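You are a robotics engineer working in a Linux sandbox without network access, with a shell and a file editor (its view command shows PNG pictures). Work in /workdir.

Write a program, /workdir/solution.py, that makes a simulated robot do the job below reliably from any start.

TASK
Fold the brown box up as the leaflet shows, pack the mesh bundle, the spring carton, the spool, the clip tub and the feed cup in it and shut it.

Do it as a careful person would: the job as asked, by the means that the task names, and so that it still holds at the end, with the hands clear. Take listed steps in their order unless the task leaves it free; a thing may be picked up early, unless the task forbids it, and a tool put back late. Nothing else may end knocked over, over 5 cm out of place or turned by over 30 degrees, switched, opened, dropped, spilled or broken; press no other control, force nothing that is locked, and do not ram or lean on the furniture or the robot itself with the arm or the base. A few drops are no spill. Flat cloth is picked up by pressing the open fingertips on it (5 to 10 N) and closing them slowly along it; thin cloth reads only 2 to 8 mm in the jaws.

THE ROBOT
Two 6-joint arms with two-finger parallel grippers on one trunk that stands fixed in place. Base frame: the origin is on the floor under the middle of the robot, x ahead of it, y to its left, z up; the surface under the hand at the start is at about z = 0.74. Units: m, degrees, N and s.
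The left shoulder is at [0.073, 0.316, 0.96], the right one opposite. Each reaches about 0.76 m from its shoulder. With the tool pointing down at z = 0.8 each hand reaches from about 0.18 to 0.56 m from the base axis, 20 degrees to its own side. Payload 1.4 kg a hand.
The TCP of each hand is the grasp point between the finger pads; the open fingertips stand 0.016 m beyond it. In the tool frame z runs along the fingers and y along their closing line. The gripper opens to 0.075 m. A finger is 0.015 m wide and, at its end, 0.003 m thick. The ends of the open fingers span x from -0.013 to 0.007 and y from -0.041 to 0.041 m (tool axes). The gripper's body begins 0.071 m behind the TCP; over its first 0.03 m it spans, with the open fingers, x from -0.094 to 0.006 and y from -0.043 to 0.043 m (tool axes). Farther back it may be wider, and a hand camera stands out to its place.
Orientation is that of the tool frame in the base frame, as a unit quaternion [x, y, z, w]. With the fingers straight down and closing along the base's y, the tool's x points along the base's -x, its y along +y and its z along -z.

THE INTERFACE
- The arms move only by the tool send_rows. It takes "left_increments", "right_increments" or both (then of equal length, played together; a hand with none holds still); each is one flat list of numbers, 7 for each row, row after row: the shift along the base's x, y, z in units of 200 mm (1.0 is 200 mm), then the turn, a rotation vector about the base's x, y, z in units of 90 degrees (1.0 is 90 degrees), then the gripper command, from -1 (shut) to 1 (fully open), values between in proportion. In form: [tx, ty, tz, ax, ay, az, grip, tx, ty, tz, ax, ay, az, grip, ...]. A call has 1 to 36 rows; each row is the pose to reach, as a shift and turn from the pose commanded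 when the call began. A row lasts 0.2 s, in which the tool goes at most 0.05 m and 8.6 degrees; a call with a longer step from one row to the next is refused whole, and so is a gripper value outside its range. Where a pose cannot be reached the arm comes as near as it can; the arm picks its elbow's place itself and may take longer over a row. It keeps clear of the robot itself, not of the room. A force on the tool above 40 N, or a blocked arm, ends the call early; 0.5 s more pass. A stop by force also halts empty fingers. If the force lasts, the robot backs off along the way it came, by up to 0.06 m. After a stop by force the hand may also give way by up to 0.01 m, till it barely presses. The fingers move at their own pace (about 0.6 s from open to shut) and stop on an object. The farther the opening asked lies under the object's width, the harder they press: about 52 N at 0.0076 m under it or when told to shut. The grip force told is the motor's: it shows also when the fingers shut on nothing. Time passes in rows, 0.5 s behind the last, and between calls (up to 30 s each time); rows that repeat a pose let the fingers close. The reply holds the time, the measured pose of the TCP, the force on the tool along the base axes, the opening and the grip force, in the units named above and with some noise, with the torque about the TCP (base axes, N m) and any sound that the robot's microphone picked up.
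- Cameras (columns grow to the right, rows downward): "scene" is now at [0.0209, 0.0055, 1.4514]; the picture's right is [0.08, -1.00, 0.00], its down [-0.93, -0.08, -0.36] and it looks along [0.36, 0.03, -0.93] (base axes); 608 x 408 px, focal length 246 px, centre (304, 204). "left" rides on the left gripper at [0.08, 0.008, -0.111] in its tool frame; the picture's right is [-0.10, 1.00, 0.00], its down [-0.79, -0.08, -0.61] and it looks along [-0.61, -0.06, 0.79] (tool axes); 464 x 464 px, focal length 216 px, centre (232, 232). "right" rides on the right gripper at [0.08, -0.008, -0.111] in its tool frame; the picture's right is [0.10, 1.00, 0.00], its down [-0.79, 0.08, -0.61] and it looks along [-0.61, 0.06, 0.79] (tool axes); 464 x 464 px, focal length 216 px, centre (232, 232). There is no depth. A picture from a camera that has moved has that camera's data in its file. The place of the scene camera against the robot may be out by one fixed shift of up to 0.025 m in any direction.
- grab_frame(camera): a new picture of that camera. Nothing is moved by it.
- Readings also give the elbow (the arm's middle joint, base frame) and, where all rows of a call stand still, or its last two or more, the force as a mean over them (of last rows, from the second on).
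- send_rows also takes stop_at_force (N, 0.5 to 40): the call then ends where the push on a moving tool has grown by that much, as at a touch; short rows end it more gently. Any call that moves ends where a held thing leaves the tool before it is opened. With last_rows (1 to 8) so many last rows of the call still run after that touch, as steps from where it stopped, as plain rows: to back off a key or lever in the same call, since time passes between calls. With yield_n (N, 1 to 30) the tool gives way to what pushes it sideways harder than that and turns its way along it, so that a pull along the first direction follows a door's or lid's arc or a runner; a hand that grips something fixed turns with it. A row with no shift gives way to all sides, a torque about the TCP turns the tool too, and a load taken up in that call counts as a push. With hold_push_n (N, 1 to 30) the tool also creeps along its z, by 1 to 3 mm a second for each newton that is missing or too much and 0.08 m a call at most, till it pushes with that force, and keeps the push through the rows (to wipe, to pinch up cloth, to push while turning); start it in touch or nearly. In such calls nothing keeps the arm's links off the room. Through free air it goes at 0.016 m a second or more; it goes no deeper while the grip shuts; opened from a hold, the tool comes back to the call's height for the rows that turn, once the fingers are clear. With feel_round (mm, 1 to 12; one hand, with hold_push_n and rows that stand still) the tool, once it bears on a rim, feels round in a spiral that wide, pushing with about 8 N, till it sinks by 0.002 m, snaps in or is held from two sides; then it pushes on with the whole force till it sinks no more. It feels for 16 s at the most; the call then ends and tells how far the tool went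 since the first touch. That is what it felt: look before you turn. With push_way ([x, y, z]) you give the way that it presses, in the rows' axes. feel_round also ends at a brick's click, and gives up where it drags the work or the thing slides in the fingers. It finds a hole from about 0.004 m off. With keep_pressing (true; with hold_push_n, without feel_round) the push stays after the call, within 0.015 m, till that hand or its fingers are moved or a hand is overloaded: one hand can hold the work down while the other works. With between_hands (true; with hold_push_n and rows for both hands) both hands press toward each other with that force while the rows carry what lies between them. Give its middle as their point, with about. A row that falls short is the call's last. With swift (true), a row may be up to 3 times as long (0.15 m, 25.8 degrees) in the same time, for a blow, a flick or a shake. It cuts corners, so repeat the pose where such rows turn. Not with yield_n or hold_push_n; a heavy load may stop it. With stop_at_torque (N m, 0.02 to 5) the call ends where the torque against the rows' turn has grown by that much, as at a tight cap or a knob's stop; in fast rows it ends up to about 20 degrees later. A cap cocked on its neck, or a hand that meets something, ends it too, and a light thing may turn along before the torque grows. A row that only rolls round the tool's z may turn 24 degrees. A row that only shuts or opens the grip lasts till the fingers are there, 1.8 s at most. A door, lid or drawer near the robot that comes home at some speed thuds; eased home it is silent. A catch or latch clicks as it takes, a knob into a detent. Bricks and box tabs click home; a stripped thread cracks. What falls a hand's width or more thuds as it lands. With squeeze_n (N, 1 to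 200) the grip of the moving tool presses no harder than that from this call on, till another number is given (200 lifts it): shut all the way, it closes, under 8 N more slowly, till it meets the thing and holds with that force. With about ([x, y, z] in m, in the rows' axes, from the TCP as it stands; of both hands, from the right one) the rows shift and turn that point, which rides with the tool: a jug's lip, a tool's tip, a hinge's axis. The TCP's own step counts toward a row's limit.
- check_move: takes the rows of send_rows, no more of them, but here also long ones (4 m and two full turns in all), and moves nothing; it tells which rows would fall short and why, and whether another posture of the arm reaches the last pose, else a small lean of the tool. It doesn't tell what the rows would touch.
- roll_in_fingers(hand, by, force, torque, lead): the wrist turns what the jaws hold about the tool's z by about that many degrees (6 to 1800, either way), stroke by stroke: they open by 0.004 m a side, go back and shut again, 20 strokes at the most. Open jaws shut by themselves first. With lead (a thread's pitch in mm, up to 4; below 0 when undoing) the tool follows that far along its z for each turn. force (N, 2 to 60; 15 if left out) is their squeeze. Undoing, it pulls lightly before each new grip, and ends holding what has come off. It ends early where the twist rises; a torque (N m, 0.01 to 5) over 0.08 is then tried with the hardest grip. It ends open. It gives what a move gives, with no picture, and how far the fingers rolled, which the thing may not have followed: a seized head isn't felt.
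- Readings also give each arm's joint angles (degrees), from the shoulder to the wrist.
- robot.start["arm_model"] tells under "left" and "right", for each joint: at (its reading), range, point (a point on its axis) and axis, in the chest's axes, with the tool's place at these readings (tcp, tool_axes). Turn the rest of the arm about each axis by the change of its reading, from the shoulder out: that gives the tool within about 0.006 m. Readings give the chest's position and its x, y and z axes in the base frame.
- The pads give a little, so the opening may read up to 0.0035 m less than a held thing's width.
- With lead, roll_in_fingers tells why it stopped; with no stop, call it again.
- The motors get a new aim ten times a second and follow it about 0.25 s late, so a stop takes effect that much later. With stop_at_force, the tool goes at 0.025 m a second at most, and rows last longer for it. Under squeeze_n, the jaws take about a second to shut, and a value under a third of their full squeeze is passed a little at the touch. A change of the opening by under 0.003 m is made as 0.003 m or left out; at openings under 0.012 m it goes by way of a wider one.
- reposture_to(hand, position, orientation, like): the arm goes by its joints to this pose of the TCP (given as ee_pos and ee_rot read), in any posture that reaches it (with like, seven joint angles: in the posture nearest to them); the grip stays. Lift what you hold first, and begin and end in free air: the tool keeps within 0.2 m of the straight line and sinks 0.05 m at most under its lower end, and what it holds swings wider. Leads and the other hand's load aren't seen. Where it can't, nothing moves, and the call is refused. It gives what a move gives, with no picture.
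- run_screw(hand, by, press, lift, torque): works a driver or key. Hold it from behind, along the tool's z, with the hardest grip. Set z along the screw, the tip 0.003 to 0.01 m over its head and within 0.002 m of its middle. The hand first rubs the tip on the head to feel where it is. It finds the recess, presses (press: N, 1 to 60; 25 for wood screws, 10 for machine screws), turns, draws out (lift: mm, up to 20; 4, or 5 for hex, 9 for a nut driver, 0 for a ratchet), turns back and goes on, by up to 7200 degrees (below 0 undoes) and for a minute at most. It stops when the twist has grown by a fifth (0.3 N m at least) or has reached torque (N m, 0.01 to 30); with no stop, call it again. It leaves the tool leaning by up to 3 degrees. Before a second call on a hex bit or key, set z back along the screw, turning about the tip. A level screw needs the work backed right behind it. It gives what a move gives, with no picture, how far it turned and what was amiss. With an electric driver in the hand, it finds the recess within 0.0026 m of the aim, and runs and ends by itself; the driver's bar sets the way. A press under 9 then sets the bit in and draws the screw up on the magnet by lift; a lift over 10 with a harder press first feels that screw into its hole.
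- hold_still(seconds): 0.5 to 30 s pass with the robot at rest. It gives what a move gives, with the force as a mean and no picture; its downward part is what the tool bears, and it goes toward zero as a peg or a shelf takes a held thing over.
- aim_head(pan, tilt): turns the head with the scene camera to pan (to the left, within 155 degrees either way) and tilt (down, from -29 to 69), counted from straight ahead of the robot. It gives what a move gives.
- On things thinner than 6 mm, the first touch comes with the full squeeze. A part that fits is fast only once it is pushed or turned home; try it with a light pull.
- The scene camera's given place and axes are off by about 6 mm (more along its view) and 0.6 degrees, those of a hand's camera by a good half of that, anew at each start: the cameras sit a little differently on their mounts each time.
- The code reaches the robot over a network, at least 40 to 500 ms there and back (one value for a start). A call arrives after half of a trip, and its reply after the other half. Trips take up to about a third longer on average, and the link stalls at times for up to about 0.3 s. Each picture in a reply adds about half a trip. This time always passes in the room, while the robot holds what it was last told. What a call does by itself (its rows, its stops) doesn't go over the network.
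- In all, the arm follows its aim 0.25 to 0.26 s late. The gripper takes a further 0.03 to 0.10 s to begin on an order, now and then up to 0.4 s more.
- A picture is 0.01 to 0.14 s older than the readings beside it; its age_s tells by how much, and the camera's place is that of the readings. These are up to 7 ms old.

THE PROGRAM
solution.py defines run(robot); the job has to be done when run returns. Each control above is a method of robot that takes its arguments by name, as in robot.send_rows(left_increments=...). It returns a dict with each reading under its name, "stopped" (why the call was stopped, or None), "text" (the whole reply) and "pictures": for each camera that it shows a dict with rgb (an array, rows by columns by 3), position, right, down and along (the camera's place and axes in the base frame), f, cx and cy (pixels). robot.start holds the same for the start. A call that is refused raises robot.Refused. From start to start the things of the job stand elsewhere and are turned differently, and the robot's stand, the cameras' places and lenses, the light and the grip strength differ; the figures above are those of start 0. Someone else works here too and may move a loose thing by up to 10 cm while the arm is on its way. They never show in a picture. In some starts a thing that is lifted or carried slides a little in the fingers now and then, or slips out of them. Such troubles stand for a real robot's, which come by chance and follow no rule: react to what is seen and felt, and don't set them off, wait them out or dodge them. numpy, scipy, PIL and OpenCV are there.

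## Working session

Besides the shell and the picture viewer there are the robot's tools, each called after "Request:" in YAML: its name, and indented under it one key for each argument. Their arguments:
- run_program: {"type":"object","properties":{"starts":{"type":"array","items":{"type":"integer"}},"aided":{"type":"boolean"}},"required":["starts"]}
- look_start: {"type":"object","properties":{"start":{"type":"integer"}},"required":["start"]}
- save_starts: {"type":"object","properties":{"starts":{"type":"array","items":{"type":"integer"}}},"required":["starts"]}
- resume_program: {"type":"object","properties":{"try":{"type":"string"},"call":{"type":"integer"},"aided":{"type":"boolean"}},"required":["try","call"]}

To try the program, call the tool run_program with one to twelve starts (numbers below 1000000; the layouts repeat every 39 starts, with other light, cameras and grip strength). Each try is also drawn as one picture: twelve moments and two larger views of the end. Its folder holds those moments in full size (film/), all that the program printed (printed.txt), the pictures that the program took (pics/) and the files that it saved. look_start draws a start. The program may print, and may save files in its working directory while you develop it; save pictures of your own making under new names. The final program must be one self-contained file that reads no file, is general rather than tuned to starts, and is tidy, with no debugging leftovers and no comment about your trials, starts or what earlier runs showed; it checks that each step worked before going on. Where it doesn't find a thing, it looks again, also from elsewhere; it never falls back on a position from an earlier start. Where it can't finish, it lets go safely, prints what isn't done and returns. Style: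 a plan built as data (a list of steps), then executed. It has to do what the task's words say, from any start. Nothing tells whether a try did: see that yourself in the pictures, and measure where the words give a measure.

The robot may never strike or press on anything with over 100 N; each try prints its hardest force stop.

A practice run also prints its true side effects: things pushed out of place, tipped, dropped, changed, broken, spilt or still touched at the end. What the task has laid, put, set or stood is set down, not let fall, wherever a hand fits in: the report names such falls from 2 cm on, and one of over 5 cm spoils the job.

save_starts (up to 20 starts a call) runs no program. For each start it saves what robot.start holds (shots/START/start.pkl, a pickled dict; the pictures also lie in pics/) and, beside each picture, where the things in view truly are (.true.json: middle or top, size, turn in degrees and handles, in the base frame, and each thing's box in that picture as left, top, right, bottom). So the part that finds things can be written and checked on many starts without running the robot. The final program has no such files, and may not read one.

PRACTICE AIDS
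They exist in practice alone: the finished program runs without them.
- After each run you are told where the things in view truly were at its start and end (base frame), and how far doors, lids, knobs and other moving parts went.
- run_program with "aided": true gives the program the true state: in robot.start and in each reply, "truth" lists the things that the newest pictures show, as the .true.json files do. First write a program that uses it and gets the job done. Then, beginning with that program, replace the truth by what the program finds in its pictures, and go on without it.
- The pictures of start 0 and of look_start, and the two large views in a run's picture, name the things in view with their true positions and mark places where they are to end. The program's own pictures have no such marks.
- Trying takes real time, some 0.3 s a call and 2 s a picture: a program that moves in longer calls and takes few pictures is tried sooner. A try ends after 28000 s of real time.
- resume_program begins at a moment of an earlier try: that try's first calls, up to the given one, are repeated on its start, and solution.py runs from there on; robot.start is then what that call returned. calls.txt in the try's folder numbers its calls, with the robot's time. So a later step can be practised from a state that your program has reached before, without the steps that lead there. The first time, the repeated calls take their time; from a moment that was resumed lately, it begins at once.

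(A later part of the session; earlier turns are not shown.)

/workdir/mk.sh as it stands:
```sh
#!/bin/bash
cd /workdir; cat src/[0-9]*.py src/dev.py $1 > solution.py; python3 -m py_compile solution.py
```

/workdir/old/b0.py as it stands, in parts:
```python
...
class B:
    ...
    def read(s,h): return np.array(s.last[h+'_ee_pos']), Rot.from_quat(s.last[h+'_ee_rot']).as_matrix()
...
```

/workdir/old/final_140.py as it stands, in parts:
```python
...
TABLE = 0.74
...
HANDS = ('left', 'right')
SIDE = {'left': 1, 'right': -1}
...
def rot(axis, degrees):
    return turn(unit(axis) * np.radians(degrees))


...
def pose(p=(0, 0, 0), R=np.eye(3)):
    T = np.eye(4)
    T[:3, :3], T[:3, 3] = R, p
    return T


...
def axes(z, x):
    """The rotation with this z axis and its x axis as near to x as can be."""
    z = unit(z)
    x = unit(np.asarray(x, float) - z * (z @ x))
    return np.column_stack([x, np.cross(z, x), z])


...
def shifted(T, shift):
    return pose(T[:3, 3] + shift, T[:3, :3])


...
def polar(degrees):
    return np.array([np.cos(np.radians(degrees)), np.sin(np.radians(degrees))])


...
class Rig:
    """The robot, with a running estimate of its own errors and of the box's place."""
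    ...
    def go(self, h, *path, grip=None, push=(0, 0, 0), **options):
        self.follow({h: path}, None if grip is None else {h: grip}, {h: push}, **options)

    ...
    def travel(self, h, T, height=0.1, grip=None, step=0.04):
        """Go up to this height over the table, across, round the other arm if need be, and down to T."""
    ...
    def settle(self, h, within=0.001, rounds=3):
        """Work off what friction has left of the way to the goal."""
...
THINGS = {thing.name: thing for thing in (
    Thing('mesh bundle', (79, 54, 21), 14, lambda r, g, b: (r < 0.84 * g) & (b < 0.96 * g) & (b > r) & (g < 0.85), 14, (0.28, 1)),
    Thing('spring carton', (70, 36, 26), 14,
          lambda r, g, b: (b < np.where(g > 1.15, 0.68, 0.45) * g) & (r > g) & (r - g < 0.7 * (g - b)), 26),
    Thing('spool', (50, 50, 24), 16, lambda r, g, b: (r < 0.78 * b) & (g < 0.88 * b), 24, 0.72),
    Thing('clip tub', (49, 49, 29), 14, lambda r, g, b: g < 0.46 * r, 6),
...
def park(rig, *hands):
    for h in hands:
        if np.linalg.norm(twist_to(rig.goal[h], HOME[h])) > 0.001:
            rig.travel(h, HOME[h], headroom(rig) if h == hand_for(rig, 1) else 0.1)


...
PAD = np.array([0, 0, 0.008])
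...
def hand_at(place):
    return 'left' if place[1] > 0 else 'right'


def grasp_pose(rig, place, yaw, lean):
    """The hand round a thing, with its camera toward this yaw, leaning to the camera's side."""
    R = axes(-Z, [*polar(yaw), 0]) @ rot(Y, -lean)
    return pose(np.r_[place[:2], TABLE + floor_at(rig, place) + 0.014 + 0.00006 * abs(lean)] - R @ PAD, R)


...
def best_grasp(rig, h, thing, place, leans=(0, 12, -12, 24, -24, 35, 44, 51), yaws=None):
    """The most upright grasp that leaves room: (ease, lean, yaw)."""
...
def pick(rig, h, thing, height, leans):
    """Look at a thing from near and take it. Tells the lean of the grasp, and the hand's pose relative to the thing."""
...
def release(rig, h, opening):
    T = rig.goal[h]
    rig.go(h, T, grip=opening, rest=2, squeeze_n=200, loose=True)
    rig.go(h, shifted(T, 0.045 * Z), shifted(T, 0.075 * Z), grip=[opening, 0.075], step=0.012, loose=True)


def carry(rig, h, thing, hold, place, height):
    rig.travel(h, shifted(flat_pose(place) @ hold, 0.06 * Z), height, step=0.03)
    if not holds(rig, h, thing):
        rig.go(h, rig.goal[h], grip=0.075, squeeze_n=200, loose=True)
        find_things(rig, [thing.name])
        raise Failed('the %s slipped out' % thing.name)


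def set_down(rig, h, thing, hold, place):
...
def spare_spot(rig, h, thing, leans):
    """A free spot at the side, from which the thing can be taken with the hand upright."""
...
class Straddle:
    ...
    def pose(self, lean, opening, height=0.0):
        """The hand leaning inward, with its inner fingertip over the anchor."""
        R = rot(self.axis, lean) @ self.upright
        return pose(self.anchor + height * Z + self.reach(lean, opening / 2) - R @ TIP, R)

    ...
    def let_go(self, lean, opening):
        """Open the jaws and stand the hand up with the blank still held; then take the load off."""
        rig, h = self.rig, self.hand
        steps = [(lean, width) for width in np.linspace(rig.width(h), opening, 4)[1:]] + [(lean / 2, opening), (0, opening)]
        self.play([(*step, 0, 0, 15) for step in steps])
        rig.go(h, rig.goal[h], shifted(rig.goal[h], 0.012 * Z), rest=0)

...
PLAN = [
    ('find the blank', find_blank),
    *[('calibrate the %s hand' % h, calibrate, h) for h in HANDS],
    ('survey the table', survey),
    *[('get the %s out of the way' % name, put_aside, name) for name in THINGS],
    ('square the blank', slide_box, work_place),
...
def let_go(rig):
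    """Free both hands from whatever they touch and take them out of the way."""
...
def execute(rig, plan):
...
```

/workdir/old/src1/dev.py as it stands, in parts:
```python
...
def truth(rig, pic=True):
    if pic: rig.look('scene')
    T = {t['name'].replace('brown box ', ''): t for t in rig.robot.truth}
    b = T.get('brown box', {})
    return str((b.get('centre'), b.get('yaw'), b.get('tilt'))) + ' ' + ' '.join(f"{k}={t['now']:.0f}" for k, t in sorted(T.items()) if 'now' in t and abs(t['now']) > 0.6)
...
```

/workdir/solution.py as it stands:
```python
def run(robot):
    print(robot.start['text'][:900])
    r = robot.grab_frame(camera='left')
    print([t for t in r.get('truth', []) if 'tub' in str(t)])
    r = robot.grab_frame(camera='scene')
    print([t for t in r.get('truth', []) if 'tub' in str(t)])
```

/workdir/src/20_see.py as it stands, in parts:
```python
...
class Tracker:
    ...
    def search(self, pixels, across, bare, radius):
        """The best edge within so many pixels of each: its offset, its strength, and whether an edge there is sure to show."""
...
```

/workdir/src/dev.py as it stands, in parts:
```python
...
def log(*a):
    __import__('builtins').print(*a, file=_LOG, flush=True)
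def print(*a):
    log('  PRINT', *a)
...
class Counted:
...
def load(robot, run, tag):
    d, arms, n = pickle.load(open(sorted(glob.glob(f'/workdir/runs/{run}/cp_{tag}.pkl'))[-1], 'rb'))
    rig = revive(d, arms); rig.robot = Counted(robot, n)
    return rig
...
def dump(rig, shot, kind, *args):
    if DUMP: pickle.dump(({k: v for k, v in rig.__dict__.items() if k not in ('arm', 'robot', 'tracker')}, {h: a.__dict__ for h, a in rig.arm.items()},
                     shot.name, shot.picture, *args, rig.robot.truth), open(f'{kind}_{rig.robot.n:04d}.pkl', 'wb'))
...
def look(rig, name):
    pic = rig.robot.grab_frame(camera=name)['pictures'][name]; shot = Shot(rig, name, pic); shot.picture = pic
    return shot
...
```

Request:
resume_program:
  try: "141_start244"
  call: 90
  aided: true

```text
start 244: the program ran to its end; ended at 209 s after 2 calls; force stops 0; side effects: sp clips is still touched; picture: runs/142_start244/film.png
truly, at the start (base frame, m): brown box middle [0.516, 0.19, 0.741], turned -173.0 degrees; mesh bundle middle [0.383, 0.436, 0.75], turned 58.0 degrees; brown box inside top [0.516, 0.189, 0.743], turned -173.0 degrees; spring carton middle [0.385, -0.114, 0.753], turned -88.0 degrees; spool middle [0.578, 0.434, 0.752], turned -7.0 degrees; clip tub middle [0.707, 0.422, 0.754], turned 27.0 degrees; feed cup middle [0.667, -0.315, 0.755], turned -136.0 degrees; brown box right front ear middle [0.389, 0.285, 0.741], turned to -0.0 degrees (shut 90.0, open 0.0); brown box right side middle [0.403, 0.176, 0.741], turned to 0.0 degrees (shut 90.0, open 0.0); brown box right lid wing middle [0.44, -0.035, 0.741], turned to 0.0 degrees (shut 90.0, open 0.0); brown box right back ear middle [0.417, 0.069, 0.741], turned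 to 0.0 degrees (shut 90.0, open 0.0); brown box wall top middle [0.498, 0.322, 0.741], turned to -0.0 degrees (shut 90.0, open 0.0); brown box front wall middle [0.502, 0.298, 0.741], turned to -0.0 degrees (shut 90.0, open 0.0); brown box inner wall middle [0.495, 0.347, 0.741], turned to 0.0 degrees (shut 90.0, open 0.0); brown box lid middle [0.543, -0.019, 0.741], turned to 0.0 degrees (shut 90.0, open 0.0); brown box back wall middle [0.529, 0.083, 0.741], turned to -0.0 degrees (shut 90.0, open 0.0)
truly, at the end (base frame, m): brown box middle [0.516, 0.19, 0.741], turned -173.0 degrees; mesh bundle middle [0.383, 0.436, 0.75], turned 58.0 degrees; brown box inside top [0.516, 0.189, 0.743], turned -173.0 degrees; spring carton middle [0.405, -0.341, 0.753], turned -180.0 degrees; clip tub middle [0.707, 0.422, 0.755], turned 26.0 degrees; feed cup middle [0.667, -0.315, 0.755], turned -136.0 degrees; brown box left front ear middle [0.613, 0.314, 0.741], turned to -0.0 degrees (shut 90.0, open 0.0); brown box inner wall middle [0.495, 0.347, 0.741], turned to 0.0 degrees (shut 90.0, open 0.0); brown box wall top middle [0.498, 0.322, 0.741], turned to -0.0 degrees (shut 90.0, open 0.0); brown box left side middle [0.628, 0.205, 0.741], turned to 0.0 degrees (shut 90.0, open 0.0); brown box front wall middle [0.502, 0.298, 0.741], turned to -0.0 degrees (shut 90.0, open 0.0); brown box left back ear middle [0.641, 0.098, 0.741], turned to 0.0 degrees (shut 90.0, open 0.0); brown box right front ear middle [0.389, 0.285, 0.741], turned to -0.0 degrees (shut 90.0, open 0.0); box leaflet middle [0.774, 0.078, 0.873], turned -90.0 degrees; brown box back wall middle [0.529, 0.083, 0.741], turned to -0.0 degrees (shut 90.0, open 0.0); brown box right side middle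 [0.403, 0.176, 0.741], turned to 0.0 degrees (shut 90.0, open 0.0)
truly, parts that move: brown box right front ear turns from 90 (shut) to 0 (open) degrees: -0 at the start, -0 to -0 on the way, -0 at the end; brown box right side turns from 90 (shut) to 0 (open) degrees: 0 at the start, 0 to 0 on the way, 0 at the end; brown box right lid wing turns from 90 (shut) to 0 (open) degrees: 0 at the start, 0 to 0 on the way, 0 at the end; brown box right back ear turns from 90 (shut) to 0 (open) degrees: 0 at the start, 0 to 0 on the way, 0 at the end; brown box wall top turns from 90 (shut) to 0 (open) degrees: -0 at the start, -0 to -0 on the way, -0 at the end; brown box front wall turns from 90 (shut) to 0 (open) degrees: -0 at the start, -0 to -0 on the way, -0 at the end; brown box inner wall turns from 90 (shut) to 0 (open) degrees: 0 at the start, 0 to 0 on the way, 0 at the end; brown box lid turns from 90 (shut) to 0 (open) degrees: 0 at the start, 0 to 0 on the way, 0 at the end
time_s: 207.8
left_ee_pos: [0.6981, 0.4212, 0.7555]
left_ee_rot: [-0.145, 0.921, 0.033, 0.36]
left_ft_force: [3.4, 1.0, 0.9]
left_mean force: [2.26, 0.13, 0.62]
left_ft_torque: [-0.03, 0.07, -0.02]
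left_grip_width: 0.0477
left_grasp_force: 11.8
left_joint angles: [-10.5, 75.5, 0.0, 42.8, 19.3, 92.6, 6.4]
left_elbow: [0.3312, 0.3498, 1.026]
right_ee_pos: [0.2308, -0.3577, 1.0648]
right_ee_rot: [0.009, 0.977, 0.024, 0.211]
right_ft_force: [0.7, -0.2, 0.2]
right_mean force: [0.83, 0.17, 0.62]
right_ft_torque: [-0.02, -0.02, -0.06]
right_grip_width: 0.0747
right_grasp_force: 0.1
right_joint angles: [-24.9, -26.7, 0.0, 105.3, 80.0, 77.7, -21.6]
right_elbow: [-0.0289, -0.259, 1.196]
left joints allow a turn about the tool's z of: [120.0, -110.0]
chest position: [0.0001, 0.0, 0.96]
chest axes: [[1.0, 0.0, 0.0], [0.0, 1.0, 0.0], [0.0, 0.0, 1.0]]
head pan, tilt: [0.1, 61.9]
[{'name': 'clip tub', 'centre': [0.707, 0.422, 0.755], 'size': [0.049, 0.049, 0.029], 'yaw': 26.0, 'tilt': 0, 'foot_top_z': [0.74, 0.769]}]
[{'name': 'clip tub', 'centre': [0.707, 0.422, 0.755], 'size': [0.049, 0.049, 0.029], 'yaw': 26.0, 'tilt': 0, 'foot_top_z': [0.74, 0.769]}]
```

Request:
resume_program:
  try: "141_start244"
  call: 91
  aided: true

```text
start 244: the program ran to its end; ended at 214 s after 2 calls; force stops 0; side effects: sp clips is still touched; picture: runs/143_start244/film.png
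truly, at the start (base frame, m): brown box middle [0.516, 0.19, 0.741], turned -173.0 degrees; mesh bundle middle [0.383, 0.436, 0.75], turned 58.0 degrees; brown box inside top [0.516, 0.189, 0.743], turned -173.0 degrees; spring carton middle [0.385, -0.114, 0.753], turned -88.0 degrees; spool middle [0.578, 0.434, 0.752], turned -7.0 degrees; clip tub middle [0.707, 0.422, 0.754], turned 27.0 degrees; feed cup middle [0.667, -0.315, 0.755], turned -136.0 degrees; brown box right front ear middle [0.389, 0.285, 0.741], turned to -0.0 degrees (shut 90.0, open 0.0); brown box right side middle [0.403, 0.176, 0.741], turned to 0.0 degrees (shut 90.0, open 0.0); brown box right lid wing middle [0.44, -0.035, 0.741], turned to 0.0 degrees (shut 90.0, open 0.0); brown box right back ear middle [0.417, 0.069, 0.741], turned to 0.0 degrees (shut 90.0, open 0.0); brown box wall top middle [0.498, 0.322, 0.741], turned to -0.0 degrees (shut 90.0, open 0.0); brown box front wall middle [0.502, 0.298, 0.741], turned to -0.0 degrees (shut 90.0, open 0.0); brown box inner wall middle [0.495, 0.347, 0.741], turned to 0.0 degrees (shut 90.0, open 0.0); brown box lid middle [0.543, -0.019, 0.741], turned to 0.0 degrees (shut 90.0, open 0.0); brown box back wall middle [0.529, 0.083, 0.741], turned to -0.0 degrees (shut 90.0, open 0.0)
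truly, at the end (base frame, m): brown box middle [0.516, 0.19, 0.741], turned -173.0 degrees; mesh bundle middle [0.383, 0.436, 0.75], turned 58.0 degrees; brown box inside top [0.516, 0.189, 0.743], turned -173.0 degrees; spring carton middle [0.405, -0.341, 0.753], turned -180.0 degrees; spool middle [0.416, 0.516, 0.752], turned -100.0 degrees; clip tub middle [0.477, 0.419, 0.809], turned 11.0 degrees; feed cup middle [0.667, -0.315, 0.755], turned -136.0 degrees; brown box inner wall middle [0.495, 0.347, 0.741], turned to 0.0 degrees (shut 90.0, open 0.0); brown box wall top middle [0.498, 0.322, 0.741], turned to -0.0 degrees (shut 90.0, open 0.0); brown box front wall middle [0.502, 0.298, 0.741], turned to -0.0 degrees (shut 90.0, open 0.0); brown box right front ear middle [0.389, 0.285, 0.741], turned to -0.0 degrees (shut 90.0, open 0.0); brown box left front ear middle [0.613, 0.314, 0.741], turned to -0.0 degrees (shut 90.0, open 0.0); brown box right side middle [0.403, 0.176, 0.741], turned to 0.0 degrees (shut 90.0, open 0.0); brown box left side middle [0.628, 0.205, 0.741], turned to 0.0 degrees (shut 90.0, open 0.0); brown box back wall middle [0.529, 0.083, 0.741], turned to -0.0 degrees (shut 90.0, open 0.0); brown box right back ear middle [0.417, 0.069, 0.741], turned to 0.0 degrees (shut 90.0, open 0.0)
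truly, parts that move: brown box right front ear turns from 90 (shut) to 0 (open) degrees: -0 at the start, -0 to -0 on the way, -0 at the end; brown box right side turns from 90 (shut) to 0 (open) degrees: 0 at the start, 0 to 0 on the way, 0 at the end; brown box right lid wing turns from 90 (shut) to 0 (open) degrees: 0 at the start, 0 to 0 on the way, 0 at the end; brown box right back ear turns from 90 (shut) to 0 (open) degrees: 0 at the start, 0 to 0 on the way, 0 at the end; brown box wall top turns from 90 (shut) to 0 (open) degrees: -0 at the start, -0 to -0 on the way, -0 at the end; brown box front wall turns from 90 (shut) to 0 (open) degrees: -0 at the start, -0 to -0 on the way, -0 at the end; brown box inner wall turns from 90 (shut) to 0 (open) degrees: 0 at the start, 0 to 0 on the way, 0 at the end; brown box lid turns from 90 (shut) to 0 (open) degrees: 0 at the start, 0 to 0 on the way, 0 at the end
time_s: 212.8
left_ee_pos: [0.4679, 0.4194, 0.8095]
left_ee_rot: [-0.026, 0.935, -0.021, 0.353]
left_ft_force: [0.4, 0.3, 1.5]
left_ft_torque: [-0.01, 0.1, 0.04]
left_grip_width: 0.0477
left_grasp_force: 11.7
left_joint angles: [-20.8, 24.6, 0.0, 124.5, -8.2, 75.3, -12.4]
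left_elbow: [0.1819, 0.3458, 1.1998]
right_ee_pos: [0.231, -0.3579, 1.0645]
right_ee_rot: [0.008, 0.977, 0.024, 0.211]
right_ft_force: [0.8, 1.3, -0.6]
right_ft_torque: [-0.04, -0.03, -0.05]
right_grip_width: 0.0747
right_grasp_force: 0.0
right_joint angles: [-24.9, -26.7, 0.0, 105.3, 80.0, 77.7, -21.6]
right_elbow: [-0.029, -0.2579, 1.196]
left joints allow a turn about the tool's z of: [100.0, -130.0]
chest position: [0.0001, 0.0, 0.96]
chest axes: [[1.0, 0.0, 0.0], [0.0, 1.0, 0.0], [0.0, 0.0, 1.0]]
head pan, tilt: [0.1, 61.9]
[{'name': 'clip tub', 'centre': [0.477, 0.419, 0.809], 'size': [0.049, 0.049, 0.029], 'yaw': 11.0, 'tilt': 1, 'foot_top_z': [0.794, 0.824]}]
[{'name': 'clip tub', 'centre': [0.477, 0.419, 0.809], 'size': [0.049, 0.049, 0.029], 'yaw': 11.0, 'tilt': 1, 'foot_top_z': [0.794, 0.824]}]
```

```bash
cd /workdir; cp old/final_140.py solution.py; for d in runs/1[0-4][0-9]_*; do f=$d/log.txt; [ -f $f ] || f=$d/printed.txt; n=$(cat $d/printed.txt $d/log.txt 2>/dev/null | grep -c "slipped out"); [ $n -gt 0 ] && { echo "$d: $(cat $d/printed.txt $d/log.txt 2>/dev/null | grep "slipped out" | sort -u | cut -c1-90 | tr '\n' '|') tilt:$(grep -o 'tilt [0-9]*' $f | sort -u | tr '\n' ' ')"; }; done; echo; grep -l "tilt [0-9][0-9]" runs/*/log.txt; ls -d runs/1[2-4]* | wc -l
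```

```text
runs/115_start33:   PRINT pack the feed cup: the feed cup slipped out| tilt:
runs/117_start31:   PRINT get the spool out of the way: the spool slipped out| tilt:
runs/117_start35:   PRINT get the clip tub out of the way: the clip tub slipped out| tilt:
runs/117_start6:   PRINT get the mesh bundle out of the way: the mesh bundle slipped out| tilt:
runs/123_start4:   PRINT get the clip tub out of the way: the clip tub slipped out|  PRINT get the feed cup out of the way: the feed cup slipped out| tilt:
runs/124_start31:   PRINT get the spool out of the way: the spool slipped out| tilt:
runs/129_start17:   PRINT get the feed cup out of the way: the feed cup slipped out| tilt:
runs/129_start2:   PRINT pack the spring carton: the spring carton slipped out| tilt:
runs/130_start23:   PRINT pack the mesh bundle: the mesh bundle slipped out|  PRINT pack the spool: the spool slipped out| tilt:
runs/130_start30:   PRINT pack the spool: the spool slipped out| tilt:
runs/133_start35:   PRINT get the mesh bundle out of the way: the mesh bundle slipped out| tilt:
runs/133_start38:   PRINT get the clip tub out of the way: the clip tub slipped out|  PRINT pack the spring carton: the spring carton slipped out| tilt:
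runs/134_start52:   PRINT pack the spring carton: the spring carton slipped out| tilt:
runs/135_start53:   PRINT pack the spool: the spool slipped out| tilt:tilt 90 
runs/140_start221: pack the spring carton: the spring carton slipped out| tilt:
runs/140_start225: pack the mesh bundle: the mesh bundle slipped out| tilt:
runs/141_start229: get the spring carton out of the way: the spring carton slipped out| tilt:
runs/141_start238: get the clip tub out of the way: the clip tub slipped out| tilt:
runs/141_start244: get the spring carton out of the way: the spring carton slipped out| tilt:

runs/012_start25/log.txt
runs/014_start25/log.txt
runs/114_start4/log.txt
runs/123_start21/log.txt
runs/134_start107/log.txt
runs/135_start53/log.txt
runs/136_start53/log.txt
127
```

```bash
cd /workdir; for r in 114_start4 123_start21 134_start107 135_start53; do echo == $r; grep -n -B6 -m1 "tilt [0-9][0-9]" runs/$r/log.txt | cut -c1-150; done; grep -n -A14 "slipped out" runs/135_start53/log.txt | cut -c1-140 | head -40; sed -n 1,45p src/dev.py
```

```text
== 114_start4
135-  808 r spring q1.24 [ 351 -535] e[-10 -17] -1
136-  815 r  115 0.91 (331 -33 0) e[-2 -14 -0.8]
137-  823 r spring q1.24 [373 -67] e[  0 -14] -1
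138-#28 pack the mesh bundle @823 t1597
139-  826 l mesh b q1.24 [493 356] e[  5 -10] -2
140-  830 l  203 0.98 (334 -31 0) e[1 -13 -1.0] LFE=84/90
141:  839 l mesh b q0.75 [303 -67] e[  2 -13] 1 tilt 20
== 123_start21
989-    877  l [41.9 12.2 53.3] [41.8 65.9 53.2] g 53.7 13 roll 0 F [ 1  0 -2]
990-    878  l [40.5 14.  54.9] [40.4 67.7 55.1] g 53.7 14 roll 0 F [ 2  0 -1]
991-    879  l [43.2 12.2 19.6] [43.3 65.8 19.6] g 53.6 14 roll 0 F [1 0 9]
992-    880  l [43.9 11.8 20.5] [43.9 65.4 20.6] g 53.6 14 roll 0 F [-1  2  0]
993-    881  l [45.6  5.1 19.2] [45.6 67.7 19.1] g 62.6 0 roll 0 F [-2  4 -2]
994-    882  l [43.9  1.  92.7] [43.9 75.6 93. ] g 74.6 0 roll 0 F [ 0  1 -1]
995:  883 l mesh b q1.10 [303 -42] e[-6 -5] 0 tilt 19
== 134_start107
1127-    999  l [42.6 10.8 52.9] [42.7 64.5 52.8] g 53.7 15 roll 0 F [-1  1 -1]
1128-    1000  l [42.6 10.8 52.9] [42.8 64.5 52.9] g 53.7 15 roll 0 F [ 1 -1 -2]
1129-    1001  l [44.1 11.6 20. ] [44.2 65.3 20.2] g 53.7 15 roll 0 F [-2  1  9]
1130-    1002  l [45.8 11.2 20.7] [45.9 64.9 20.8] g 53.7 14 roll 0 F [ 0  0 -1]
1131-    1003  l [45.7  6.8 20.8] [45.8 69.4 20.8] g 62.6 0 roll 0 F [ 1  1 -1]
1132-    1004  l [42.9  3.7 93. ] [43.  78.2 93.6] g 74.5 0 roll 0 F [ 3 -2 -1]
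1133:  1005 l mesh b q0.80 [358 -31] e[ 11 -21] -3 tilt 20
== 135_start53
84-  78 l spool q1.26 [703 283] e[ 2 -1]
85-    79  l [-227.4 -190.4   41.7] g 0.0 38 roll 46 F [ 6 -1  2]
86-    80  l [-228.4 -190.1   38. ] g 0.0 38 roll 45 F [ 5 -1  1]
87-    81  l [-133.8 -212.4   -0.4] g 0.0 38 roll 41 F [-5  1  0]
88-    82  l [ -98.6 -217.2   69.9] g 0.0 38 roll 44 F [-3  1 -1]
89-    83  l [ 212.2 -355.8  316.5] g 0.0 37 roll 0 F [-1  2 -3]
90:  84 s spool q0.50 [658 291] e[17  2] tilt 90
924:  PRINT pack the spool: the spool slipped out
925-  879 s  368 0.97 (388 12 178) e[4 -3 -0.1] BW=32 L=-4/-1 FL=68/64 LLW=95/88
926-  PRINT pack the spool: no way to take the spool
927-  880 s  375 0.98 (387 12 178) e[3 -3 0.1] BW=31 L=-4/-1 FL=68/64 RLW=92/96 LLW=95/88
928-  PRINT pack the spool: no way to take the spool
929-  881 s  372 0.98 (387 12 178) e[3 -3 -0.1] BW=32 L=-4/-1 FL=68/64 RLW=92/96 LLW=95/88
930-  PRINT pack the spool: no way to take the spool
931-  882 s  371 0.98 (387 13 178) e[3 -3 -0.1] BW=32 L=-4/-1 FL=68/64 RLW=92/96 LLW=96/88
932-  PRINT pack the spool: no way to take the spool
933-  883 s  372 0.98 (387 13 178) e[3 -3 -0.0] BW=32 L=-5/-1 FL=68/64 RLW=92/96 LLW=96/88
934-  PRINT pack the spool: no way to take the spool
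935-  PRINT Not done: pack the spool; pack the clip tub; pack the feed cup; shut the lid
936-#end @883 t1942 pics 119


import pickle, sys, os, time, glob, traceback
np.set_printoptions(precision=1, suppress=True, linewidth=200)
TRACE = False; RAW = ''; RESCUE = False; DUMP = True
_LOG = open('log.txt', 'w')
def log(*a):
    __import__('builtins').print(*a, file=_LOG, flush=True)
def print(*a):
    log('  PRINT', *a)
def short(k): return ''.join(w[0] for w in k.split()).upper() if k != 'lid flap' else 'FL'
class Counted:
    def __init__(s, robot, n=0): s._r = robot; s.n = n; s.truth = {}; s.start = robot.start; s.Refused = robot.Refused; s.t = 0; s.pics = 0
    def __getattr__(s, k):
        f = getattr(s._r, k)
        def g(**kw):
            s.n += 1; s.pics += k == 'grab_frame'
            r = f(**kw); s.t = r.get('time_s', s.t)
            if 'truth' in r: s.truth = {t['name'].replace('brown box ', ''): t for t in r['truth']}
            extra = [l for l in r['text'].split('\n') if not l.startswith(('left_', 'right_', 'chest', 'head', 'time_s', 'stops so far', 'left joints allow', 'you aimed', 'right joints allow'))]
            if r.get('stopped'): extra.append([int(np.linalg.norm(r[h + '_ft_force'])) for h in HANDS])
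            if extra and k != 'grab_frame': log('   !', s.n, k, str(extra).replace('(the readings are from after the stop)', '').replace('the force on the tool passed its limit at', '')[:190], '|', str(r.get('stopped'))[:40])
            return r
        return g
def save(rig, tag):
    pickle.dump(({k: v for k, v in rig.__dict__.items() if k not in ('arm', 'robot', 'tracker')}, {h: a.__dict__ for h, a in rig.arm.items()}, rig.robot.n), open(f'cp_{tag}.pkl', 'wb'))
def revive(d, arms):
    rig = Rig.__new__(Rig); rig.middle = 0.044; rig.caution = 0.015; rig.worked = set(); rig.fixed = set(); rig.__dict__.update(d); rig.arm = {}
    for h in HANDS: rig.arm[h] = Arm.__new__(Arm); rig.arm[h].__dict__.update(arms[h])
    return rig
def load(robot, run, tag):
    d, arms, n = pickle.load(open(sorted(glob.glob(f'/workdir/runs/{run}/cp_{tag}.pkl'))[-1], 'rb'))
    rig = revive(d, arms); rig.robot = Counted(robot, n)
    return rig
def true_state(T):
    a, b = [], []
    for k in ('front wall', 'back wall', 'left side', 'right side'):
        if k in T: a.append(PANELS[k].crease[:2]); b.append(T[k]['pivot'][:2])
    P = None
    if 'brown box' in T:
        a.append([0, 0]); b.append(T['brown box']['centre'][:2]); a = np.array(a) @ [1, 1j]; b = np.array(b) @ [1, 1j]
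        yaw = np.angle(((b - b.mean()) * np.conj(a - a.mean())).sum() + 0.01 * np.exp(1j * np.radians(T['brown box']['yaw'])))
        c = b.mean() - a.mean() * np.exp(1j * yaw); P = np.array([c.real, c.imag, yaw])
    return P, {k: t['now'] for k, t in T.items() if 'now' in t}
def dump(rig, shot, kind, *args):
```

```bash
cd /workdir; sed -n 905,926p runs/135_start53/log.txt | cut -c1-170; echo; grep -n "PRINT\|#end" runs/136_start53/log.txt runs/137*/log.txt runs/138*/log.txt | cut -c1-150 | head -20; ls runs/135_start53/pics | grep png | tail -12 | tr '\n' ' '; diff <(sed -n '/^def pack/,$p' old/src_134/35_handle.py) <(sed -n '/^def pack/,$p' src/35_handle.py)
```

```text
  859 l spool q0.48 [447 471] e[12 -2] tilt 90
    860  l [ 166.2 -384.5  314.9] [ 162.9 -309.8  314.7] g 74.8 0 roll 0 F [-3 -1  2]
  861 s spool q0.53 [455 480] e[20  7] tilt 90
    862  l [ 107.8 -438.4  182.9] [ 104.2 -363.7  182.9] g 74.8 0 roll 0 F [0 0 2]
  863 l spool q0.78 [460 474] e[25  1] tilt 90
    864  l [ 168.6 -383.7  316.1] [ 165.  -309.   315.7] g 74.8 0 roll 0 F [ 0  0 -3]
    865  l [ -28.7 -495.9   69.7] [ -69.1 -433.    69.8] g 74.8 0 roll 0 F [6 3 0]
  866 l spool q0.78 [448 474] e[13  1] tilt 90
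    867  l [ -16.9 -493.4    6.3] [ -57.2 -430.4    6.2] g 74.8 0 roll 0 F [0 0 2]
    868  l [ -15.5 -495.7    3.4] [ -55.8 -432.7    3.3] g 74.8 0 roll 0 F [6 3 1]
    869  l [ -15.1 -495.5    4.3] [ -55.4 -432.5    4.1] g 74.8 0 roll 0 F [ 1  1 -1]
    870  l [ -14.9 -495.5    4.4] [ -55.2 -432.5    4.1] g 74.8 0 roll 0 F [-1 -1 -1]
    871  l [ -20.3 -486.3    4.9] [ -48.8 -441.8    4.7] g 52.9 15 roll 0 F [1 1 0]
   ! 872 send_rows ['stopped in row 26 (left hand): the held thing left the tool; the commanded pose is now the measured one', [4, 0]] | stopped in row 26 (left hand): th
    873  l [-50.2 -31.8  65.5] g 0.0 8 roll 0 F [-1  1  0]
    874  l [-49.2 -69.6  63.5] [-49.3   5.4  62.9] g 75.0 0 roll 0 F [0 0 1]
    875  l [-47.  -70.8  82.3] [-47.1   4.2  81.4] g 75.0 0 roll 1 F [-10   6   1]
    877  l [ 165.6 -385.   315.4] [ 162.4 -310.1  315.4] g 75.0 0 roll 0 F [-3  0  2]
  878 s spool q0.97 [422   4] e[ 8 -2]
  PRINT pack the spool: the spool slipped out
  879 s  368 0.97 (388 12 178) e[4 -3 -0.1] BW=32 L=-4/-1 FL=68/64 LLW=95/88
  PRINT pack the spool: no way to take the spool

runs/136_start53/log.txt:109:  PRINT get the spool out of the way: the spool is not to be made out
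runs/136_start53/log.txt:111:  PRINT Not done: get the spool out of the way
runs/136_start53/log.txt:112:#end @143 t295 pics 17
runs/137_start53/log.txt:137:#end @154 t341 pics 16
runs/138_start10/log.txt:102:  PRINT get the feed cup out of the way: the feed cup is not in the fingers
runs/138_start10/log.txt:107:  PRINT get the feed cup out of the way: no way to take the feed cup
runs/138_start10/log.txt:125:#end @118 t244 pics 33
runs/138_start14/log.txt:122:#end @115 t233 pics 31
runs/138_start20/log.txt:88:#end @80 t169 pics 24
runs/138_start31/log.txt:104:#end @97 t176 pics 27
runs/138_start34/log.txt:128:#end @122 t232 pics 31
runs/138_start53/log.txt:125:#end @118 t263 pics 31
904_right.png 913_right.png 916_left.png 918_scene.png 920_left.png 923_left.png 935_scene.png 936_scene.png 937_scene.png 938_scene.png 939_scene.png 940_scene.png 1a2,4
>     def ease(lean):
>         T = grasp_pose(rig, berth(rig, name), 180, lean)
>         return min(12, rig.arm[h].room([T, shifted(T, 0.08 * Z)])) - 0.01 * lean
5c8
<     lean = max((0, 10, 20), key=lambda lean: min(12, rig.arm[h].room([shifted(grasp_pose(rig, berth(rig, name), 180, lean), z * Z) for z in (0, 0.08)])) - 0.01 * lean)
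---
>     lean = max((0, 10, 20), key=ease)
```

```bash
cd /workdir; for r in 115_start33 117_start31 117_start35 117_start6 123_start4 124_start31 129_start17 129_start2 130_start23 130_start30 133_start35 133_start38 134_start52; do echo == $r; python3 - $r <<'E'
import sys,re
L=open(f'/workdir/runs/{sys.argv[1]}/log.txt').read().split('\n')
for i,l in enumerate(L):
    if 'slipped out' in l:
        seen=[x for x in L[max(0,i-25):i] if re.search(r' q\d',x)]
        stop=[x for x in L[max(0,i-12):i] if 'left the tool' in x]
        box=[x for x in L[:i] if re.search(r'\(\d+ -?\d+ -?\d+\)',x)][-1]
        print('  ',l.strip()[6:40],'|',' -> '.join(re.search(r'\[[^]]*\]',s).group(0) for s in seen[-2:]),'|',[re.search(r'row \d+',s).group(0) for s in stop], re.search(r'\(\d+ -?\d+ -?\d+\)',box).group(0))
E
done
```

```text
== 115_start33
   pack the feed cup: the feed cup sl | [ 560 -405] -> [ 550 -460] | [] (332 -12 -2)
== 117_start31
   get the spool out of the way: the  | [709 257] -> [683 273] | ['row 8'] (452 -34 33)
== 117_start35
   get the clip tub out of the way: t | [347 330] -> [347 339] | ['row 7'] (382 29 142)
== 117_start6
   get the mesh bundle out of the way | [541 257] -> [552 252] | ['row 7'] (413 -119 7)
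== 123_start4
   get the clip tub out of the way: t | [458 265] -> [463 279] | ['row 6'] (287 -72 -5)
   get the feed cup out of the way: t | [ 408 -345] -> [ 348 -330] | [] (287 -72 -5)
== 124_start31
   get the spool out of the way: the  | [709 257] -> [705 256] | ['row 7'] (452 -34 33)
== 129_start17
   get the feed cup out of the way: t | [ 493 -154] -> [ 550 -174] | [] (410 211 174)
== 129_start2
   pack the spring carton: the spring | [ 410 -392] -> [ 412 -391] | ['row 4'] (337 -6 182)
   pack the spring carton: the spring | [ 411 -392] -> [ 416 -392] | ['row 4'] (337 -6 182)
== 130_start23
   pack the mesh bundle: the mesh bun | [476 504] -> [481 495] | ['row 6'] (377 23 182)
   pack the spool: the spool slipped  | [406 406] -> [409 455] | ['row 6'] (376 23 182)
== 130_start30
   pack the spool: the spool slipped  | [378 481] -> [381 474] | ['row 5'] (339 25 179)
   pack the spool: the spool slipped  | [379 477] -> [379 473] | ['row 5'] (339 25 179)
== 133_start35
   get the mesh bundle out of the way | [286 241] -> [416 381] | ['row 13'] (382 29 142)
== 133_start38
   get the clip tub out of the way: t | [396 259] -> [392 254] | ['row 4'] (482 18 172)
   pack the spring carton: the spring | [ 482 -383] -> [ 492 -381] | ['row 5'] (378 -16 176)
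== 134_start52
   pack the spring carton: the spring | [ 459 -386] -> [ 466 -405] | ['row 6'] (338 21 180)
```

```bash
cd /workdir
cat > tumble.py <<'E'
def true_place(rig, name):
    park(rig, *HANDS); rig.look('scene'); t = rig.robot.truth[name]; log('  TRUE', name, t['centre'], t['yaw'], t['tilt'])
    return np.array(t['centre'])
def quarter(rig, name, yaw=180, to=None):
    thing = THINGS[name]; c = true_place(rig, name); h = hand_at(c)
    def at(c, lean, yaw):
        R = axes(-Z, [*polar(yaw), 0]) @ rot(Y, -lean); return pose(c - R @ PAD, R)
    T = at(c + 0.002 * Z, -26, yaw)
    rig.travel(h, shifted(T, 0.06 * Z), 0.1, 0.075); rig.go(h, T, step=0.012); rig.settle(h, 0.002)
    rig.go(h, T, grip=0.0, squeeze_n=thing.squeeze, rest=11)
    z = thing.height + thing.length - 2 * (c[2] - TABLE)
    U = at(np.r_[c[:2] if to is None else to, TABLE + z / 2 + 0.004], 62, yaw)
    rig.travel(h, shifted(U, 0.04 * Z), 0.1); rig.go(h, U, step=0.008, loose=True); rig.settle(h, 0.002)
    release(rig, h, 0.075)
def views(rig, name, tag):
    c = true_place(rig, name); h = hand_at(c); thing = THINGS[name]
    dump(rig, rig.look('scene'), 'tu', name, tag)
    for yaw in (180, 180 - 70 * SIDE[h]):
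        rig.travel(h, shifted(grasp_pose(rig, c, yaw, 0), 0.065 * Z), 0.1, 0.075)
        dump(rig, rig.look(h), 'tu', name, tag)
def run(robot):
    rig = Rig(Counted(robot))
    execute(rig, PLAN[:4])
    for name in ('clip tub', 'feed cup', 'spool'):
        try:
            thing = THINGS[name]; h = hand_at(rig.places[name]); park(rig, *HANDS)
            ease, lean, _ = best_grasp(rig, h, thing, rig.places[name])
            if ease < 0: continue
            THINGS[name].radius += 0.02; spot = spare_spot(rig, h, thing, {0, lean, -26}); THINGS[name].radius -= 0.02
            _, hold = pick(rig, h, thing, 0.085, [lean]); carry(rig, h, thing, hold, spot, 0.085); set_down(rig, h, thing, hold, spot)
            for tag in ('side', 'over'):
                quarter(rig, name); views(rig, name, tag)
        except Exception: log(traceback.format_exc()[-300:]); let_go(rig)
E
./mk.sh tumble.py; sed -n 45,52p src/dev.py; cat th.py; python3 - <<'E'
import json,glob
for s in range(39):
    t=json.load(open(glob.glob(f'/workdir/shots/{s}/**/*scene*.true.json',recursive=True)[0]))
    t=t if isinstance(t,list) else t.get('things',t)
    print(s,[(x['name'][:5],x['centre'][:2]) for x in t if x['name'] in('clip tub','feed cup','spool')]) if s<16 else None
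E
```

```text
def dump(rig, shot, kind, *args):
    if DUMP: pickle.dump(({k: v for k, v in rig.__dict__.items() if k not in ('arm', 'robot', 'tracker')}, {h: a.__dict__ for h, a in rig.arm.items()},
                     shot.name, shot.picture, *args, rig.robot.truth), open(f'{kind}_{rig.robot.n:04d}.pkl', 'wb'))
_fit = fit_box
def fit_box(rig, shot, loose=(), start=None):
    dump(rig, shot, 'ob' if start is None or not os.path.exists(f'ob_{rig.robot.n:04d}.pkl') else 'oc', loose, start)
    ok = _fit(rig, shot, loose, start); P, ang = true_state(rig.robot.truth); names = [n for n, _, _ in loose]
    off = '' if P is None else ' '.join(f'{v:.0f}' for v in np.r_[(rig.state[BOX] - P)[:2] * 1000]) + f' {(np.degrees(rig.state[32] - P[2]) + 180) % 360 - 180:.1f}'
#!/usr/bin/env python3
"""th.py RUNGLOB [name] : redo thing finds"""
import sys, builtins
exec(open('/workdir/off.py').read()); P=builtins.print
def load_th(f):
    d,arms,cam,pic,name,args,truth=pickle.load(open(f,'rb')); rig=revive(d,arms); return rig,Shot(rig,cam,pic),name,args,truth
if __name__=='__main__':
    out={}
    for f in sorted(glob.glob(f'/workdir/runs/{sys.argv[1]}/th_*.pkl')):
        try: rig,sh,name,args,truth=load_th(f)
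        except Exception as e: continue
        if len(sys.argv)>2 and sys.argv[2] not in name: continue
        p,q=_find(rig,sh,THINGS[name],*args); t=truth.get(name)
        if t is None: continue
        # error relative to the box estimate's own offset
        e=np.linalg.norm(p[:2]-t['centre'][:2])*1000; ey=0 if THINGS[name].round else (np.degrees(p[2])-t['yaw']+90)%180-90
        out.setdefault(name,[]).append((q,e,ey))
        if q<0.9 or abs(ey)>4 or e>18: P(f.split('runs/')[1],name,sh.name,round(q,2),round(e),round(ey))
    for k,v in out.items():
        v=np.array(v); P(k,len(v),'q med',np.median(v[:,0]).round(2),'e',np.median(v[:,1]).round(1),'yaw rms',np.sqrt(np.mean(v[:,2]**2)).round(1))
0 [('spool', [0.361, 0.371]), ('clip ', [0.489, 0.439]), ('feed ', [0.405, -0.374])]
1 [('spool', [0.384, 0.412]), ('clip ', [0.543, 0.544]), ('feed ', [0.507, -0.275])]
2 [('spool', [0.509, 0.331]), ('clip ', [0.543, 0.184]), ('feed ', [0.504, -0.233])]
3 [('spool', [0.555, 0.329]), ('clip ', [0.38, 0.2]), ('feed ', [0.443, -0.47])]
4 [('spool', [0.393, 0.386]), ('clip ', [0.451, 0.272]), ('feed ', [0.415, -0.327])]
5 [('spool', [0.494, 0.319]), ('clip ', [0.378, 0.394]), ('feed ', [0.556, -0.404])]
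6 [('spool', [0.388, 0.398]), ('clip ', [0.522, 0.416]), ('feed ', [0.505, -0.459])]
7 [('spool', [0.591, 0.452]), ('clip ', [0.619, 0.325]), ('feed ', [0.502, -0.314])]
8 [('spool', [0.315, 0.365]), ('clip ', [0.412, 0.221]), ('feed ', [0.368, -0.49])]
9 [('spool', [0.331, 0.404]), ('clip ', [0.468, 0.414]), ('feed ', [0.52, -0.25])]
10 [('spool', [0.578, 0.434]), ('clip ', [0.707, 0.422]), ('feed ', [0.667, -0.315])]
11 [('spool', [0.519, 0.219]), ('clip ', [0.355, 0.229]), ('feed ', [0.314, -0.369])]
12 [('spool', [0.586, 0.231]), ('clip ', [0.312, 0.195]), ('feed ', [0.598, -0.355])]
13 [('spool', [0.524, 0.398]), ('clip ', [0.286, 0.368]), ('feed ', [0.462, -0.137])]
14 [('spool', [0.781, 0.284]), ('clip ', [0.519, 0.432]), ('feed ', [0.347, -0.256])]
15 [('spool', [0.33, 0.408]), ('clip ', [0.481, 0.421]), ('feed ', [0.549, -0.202])]
```

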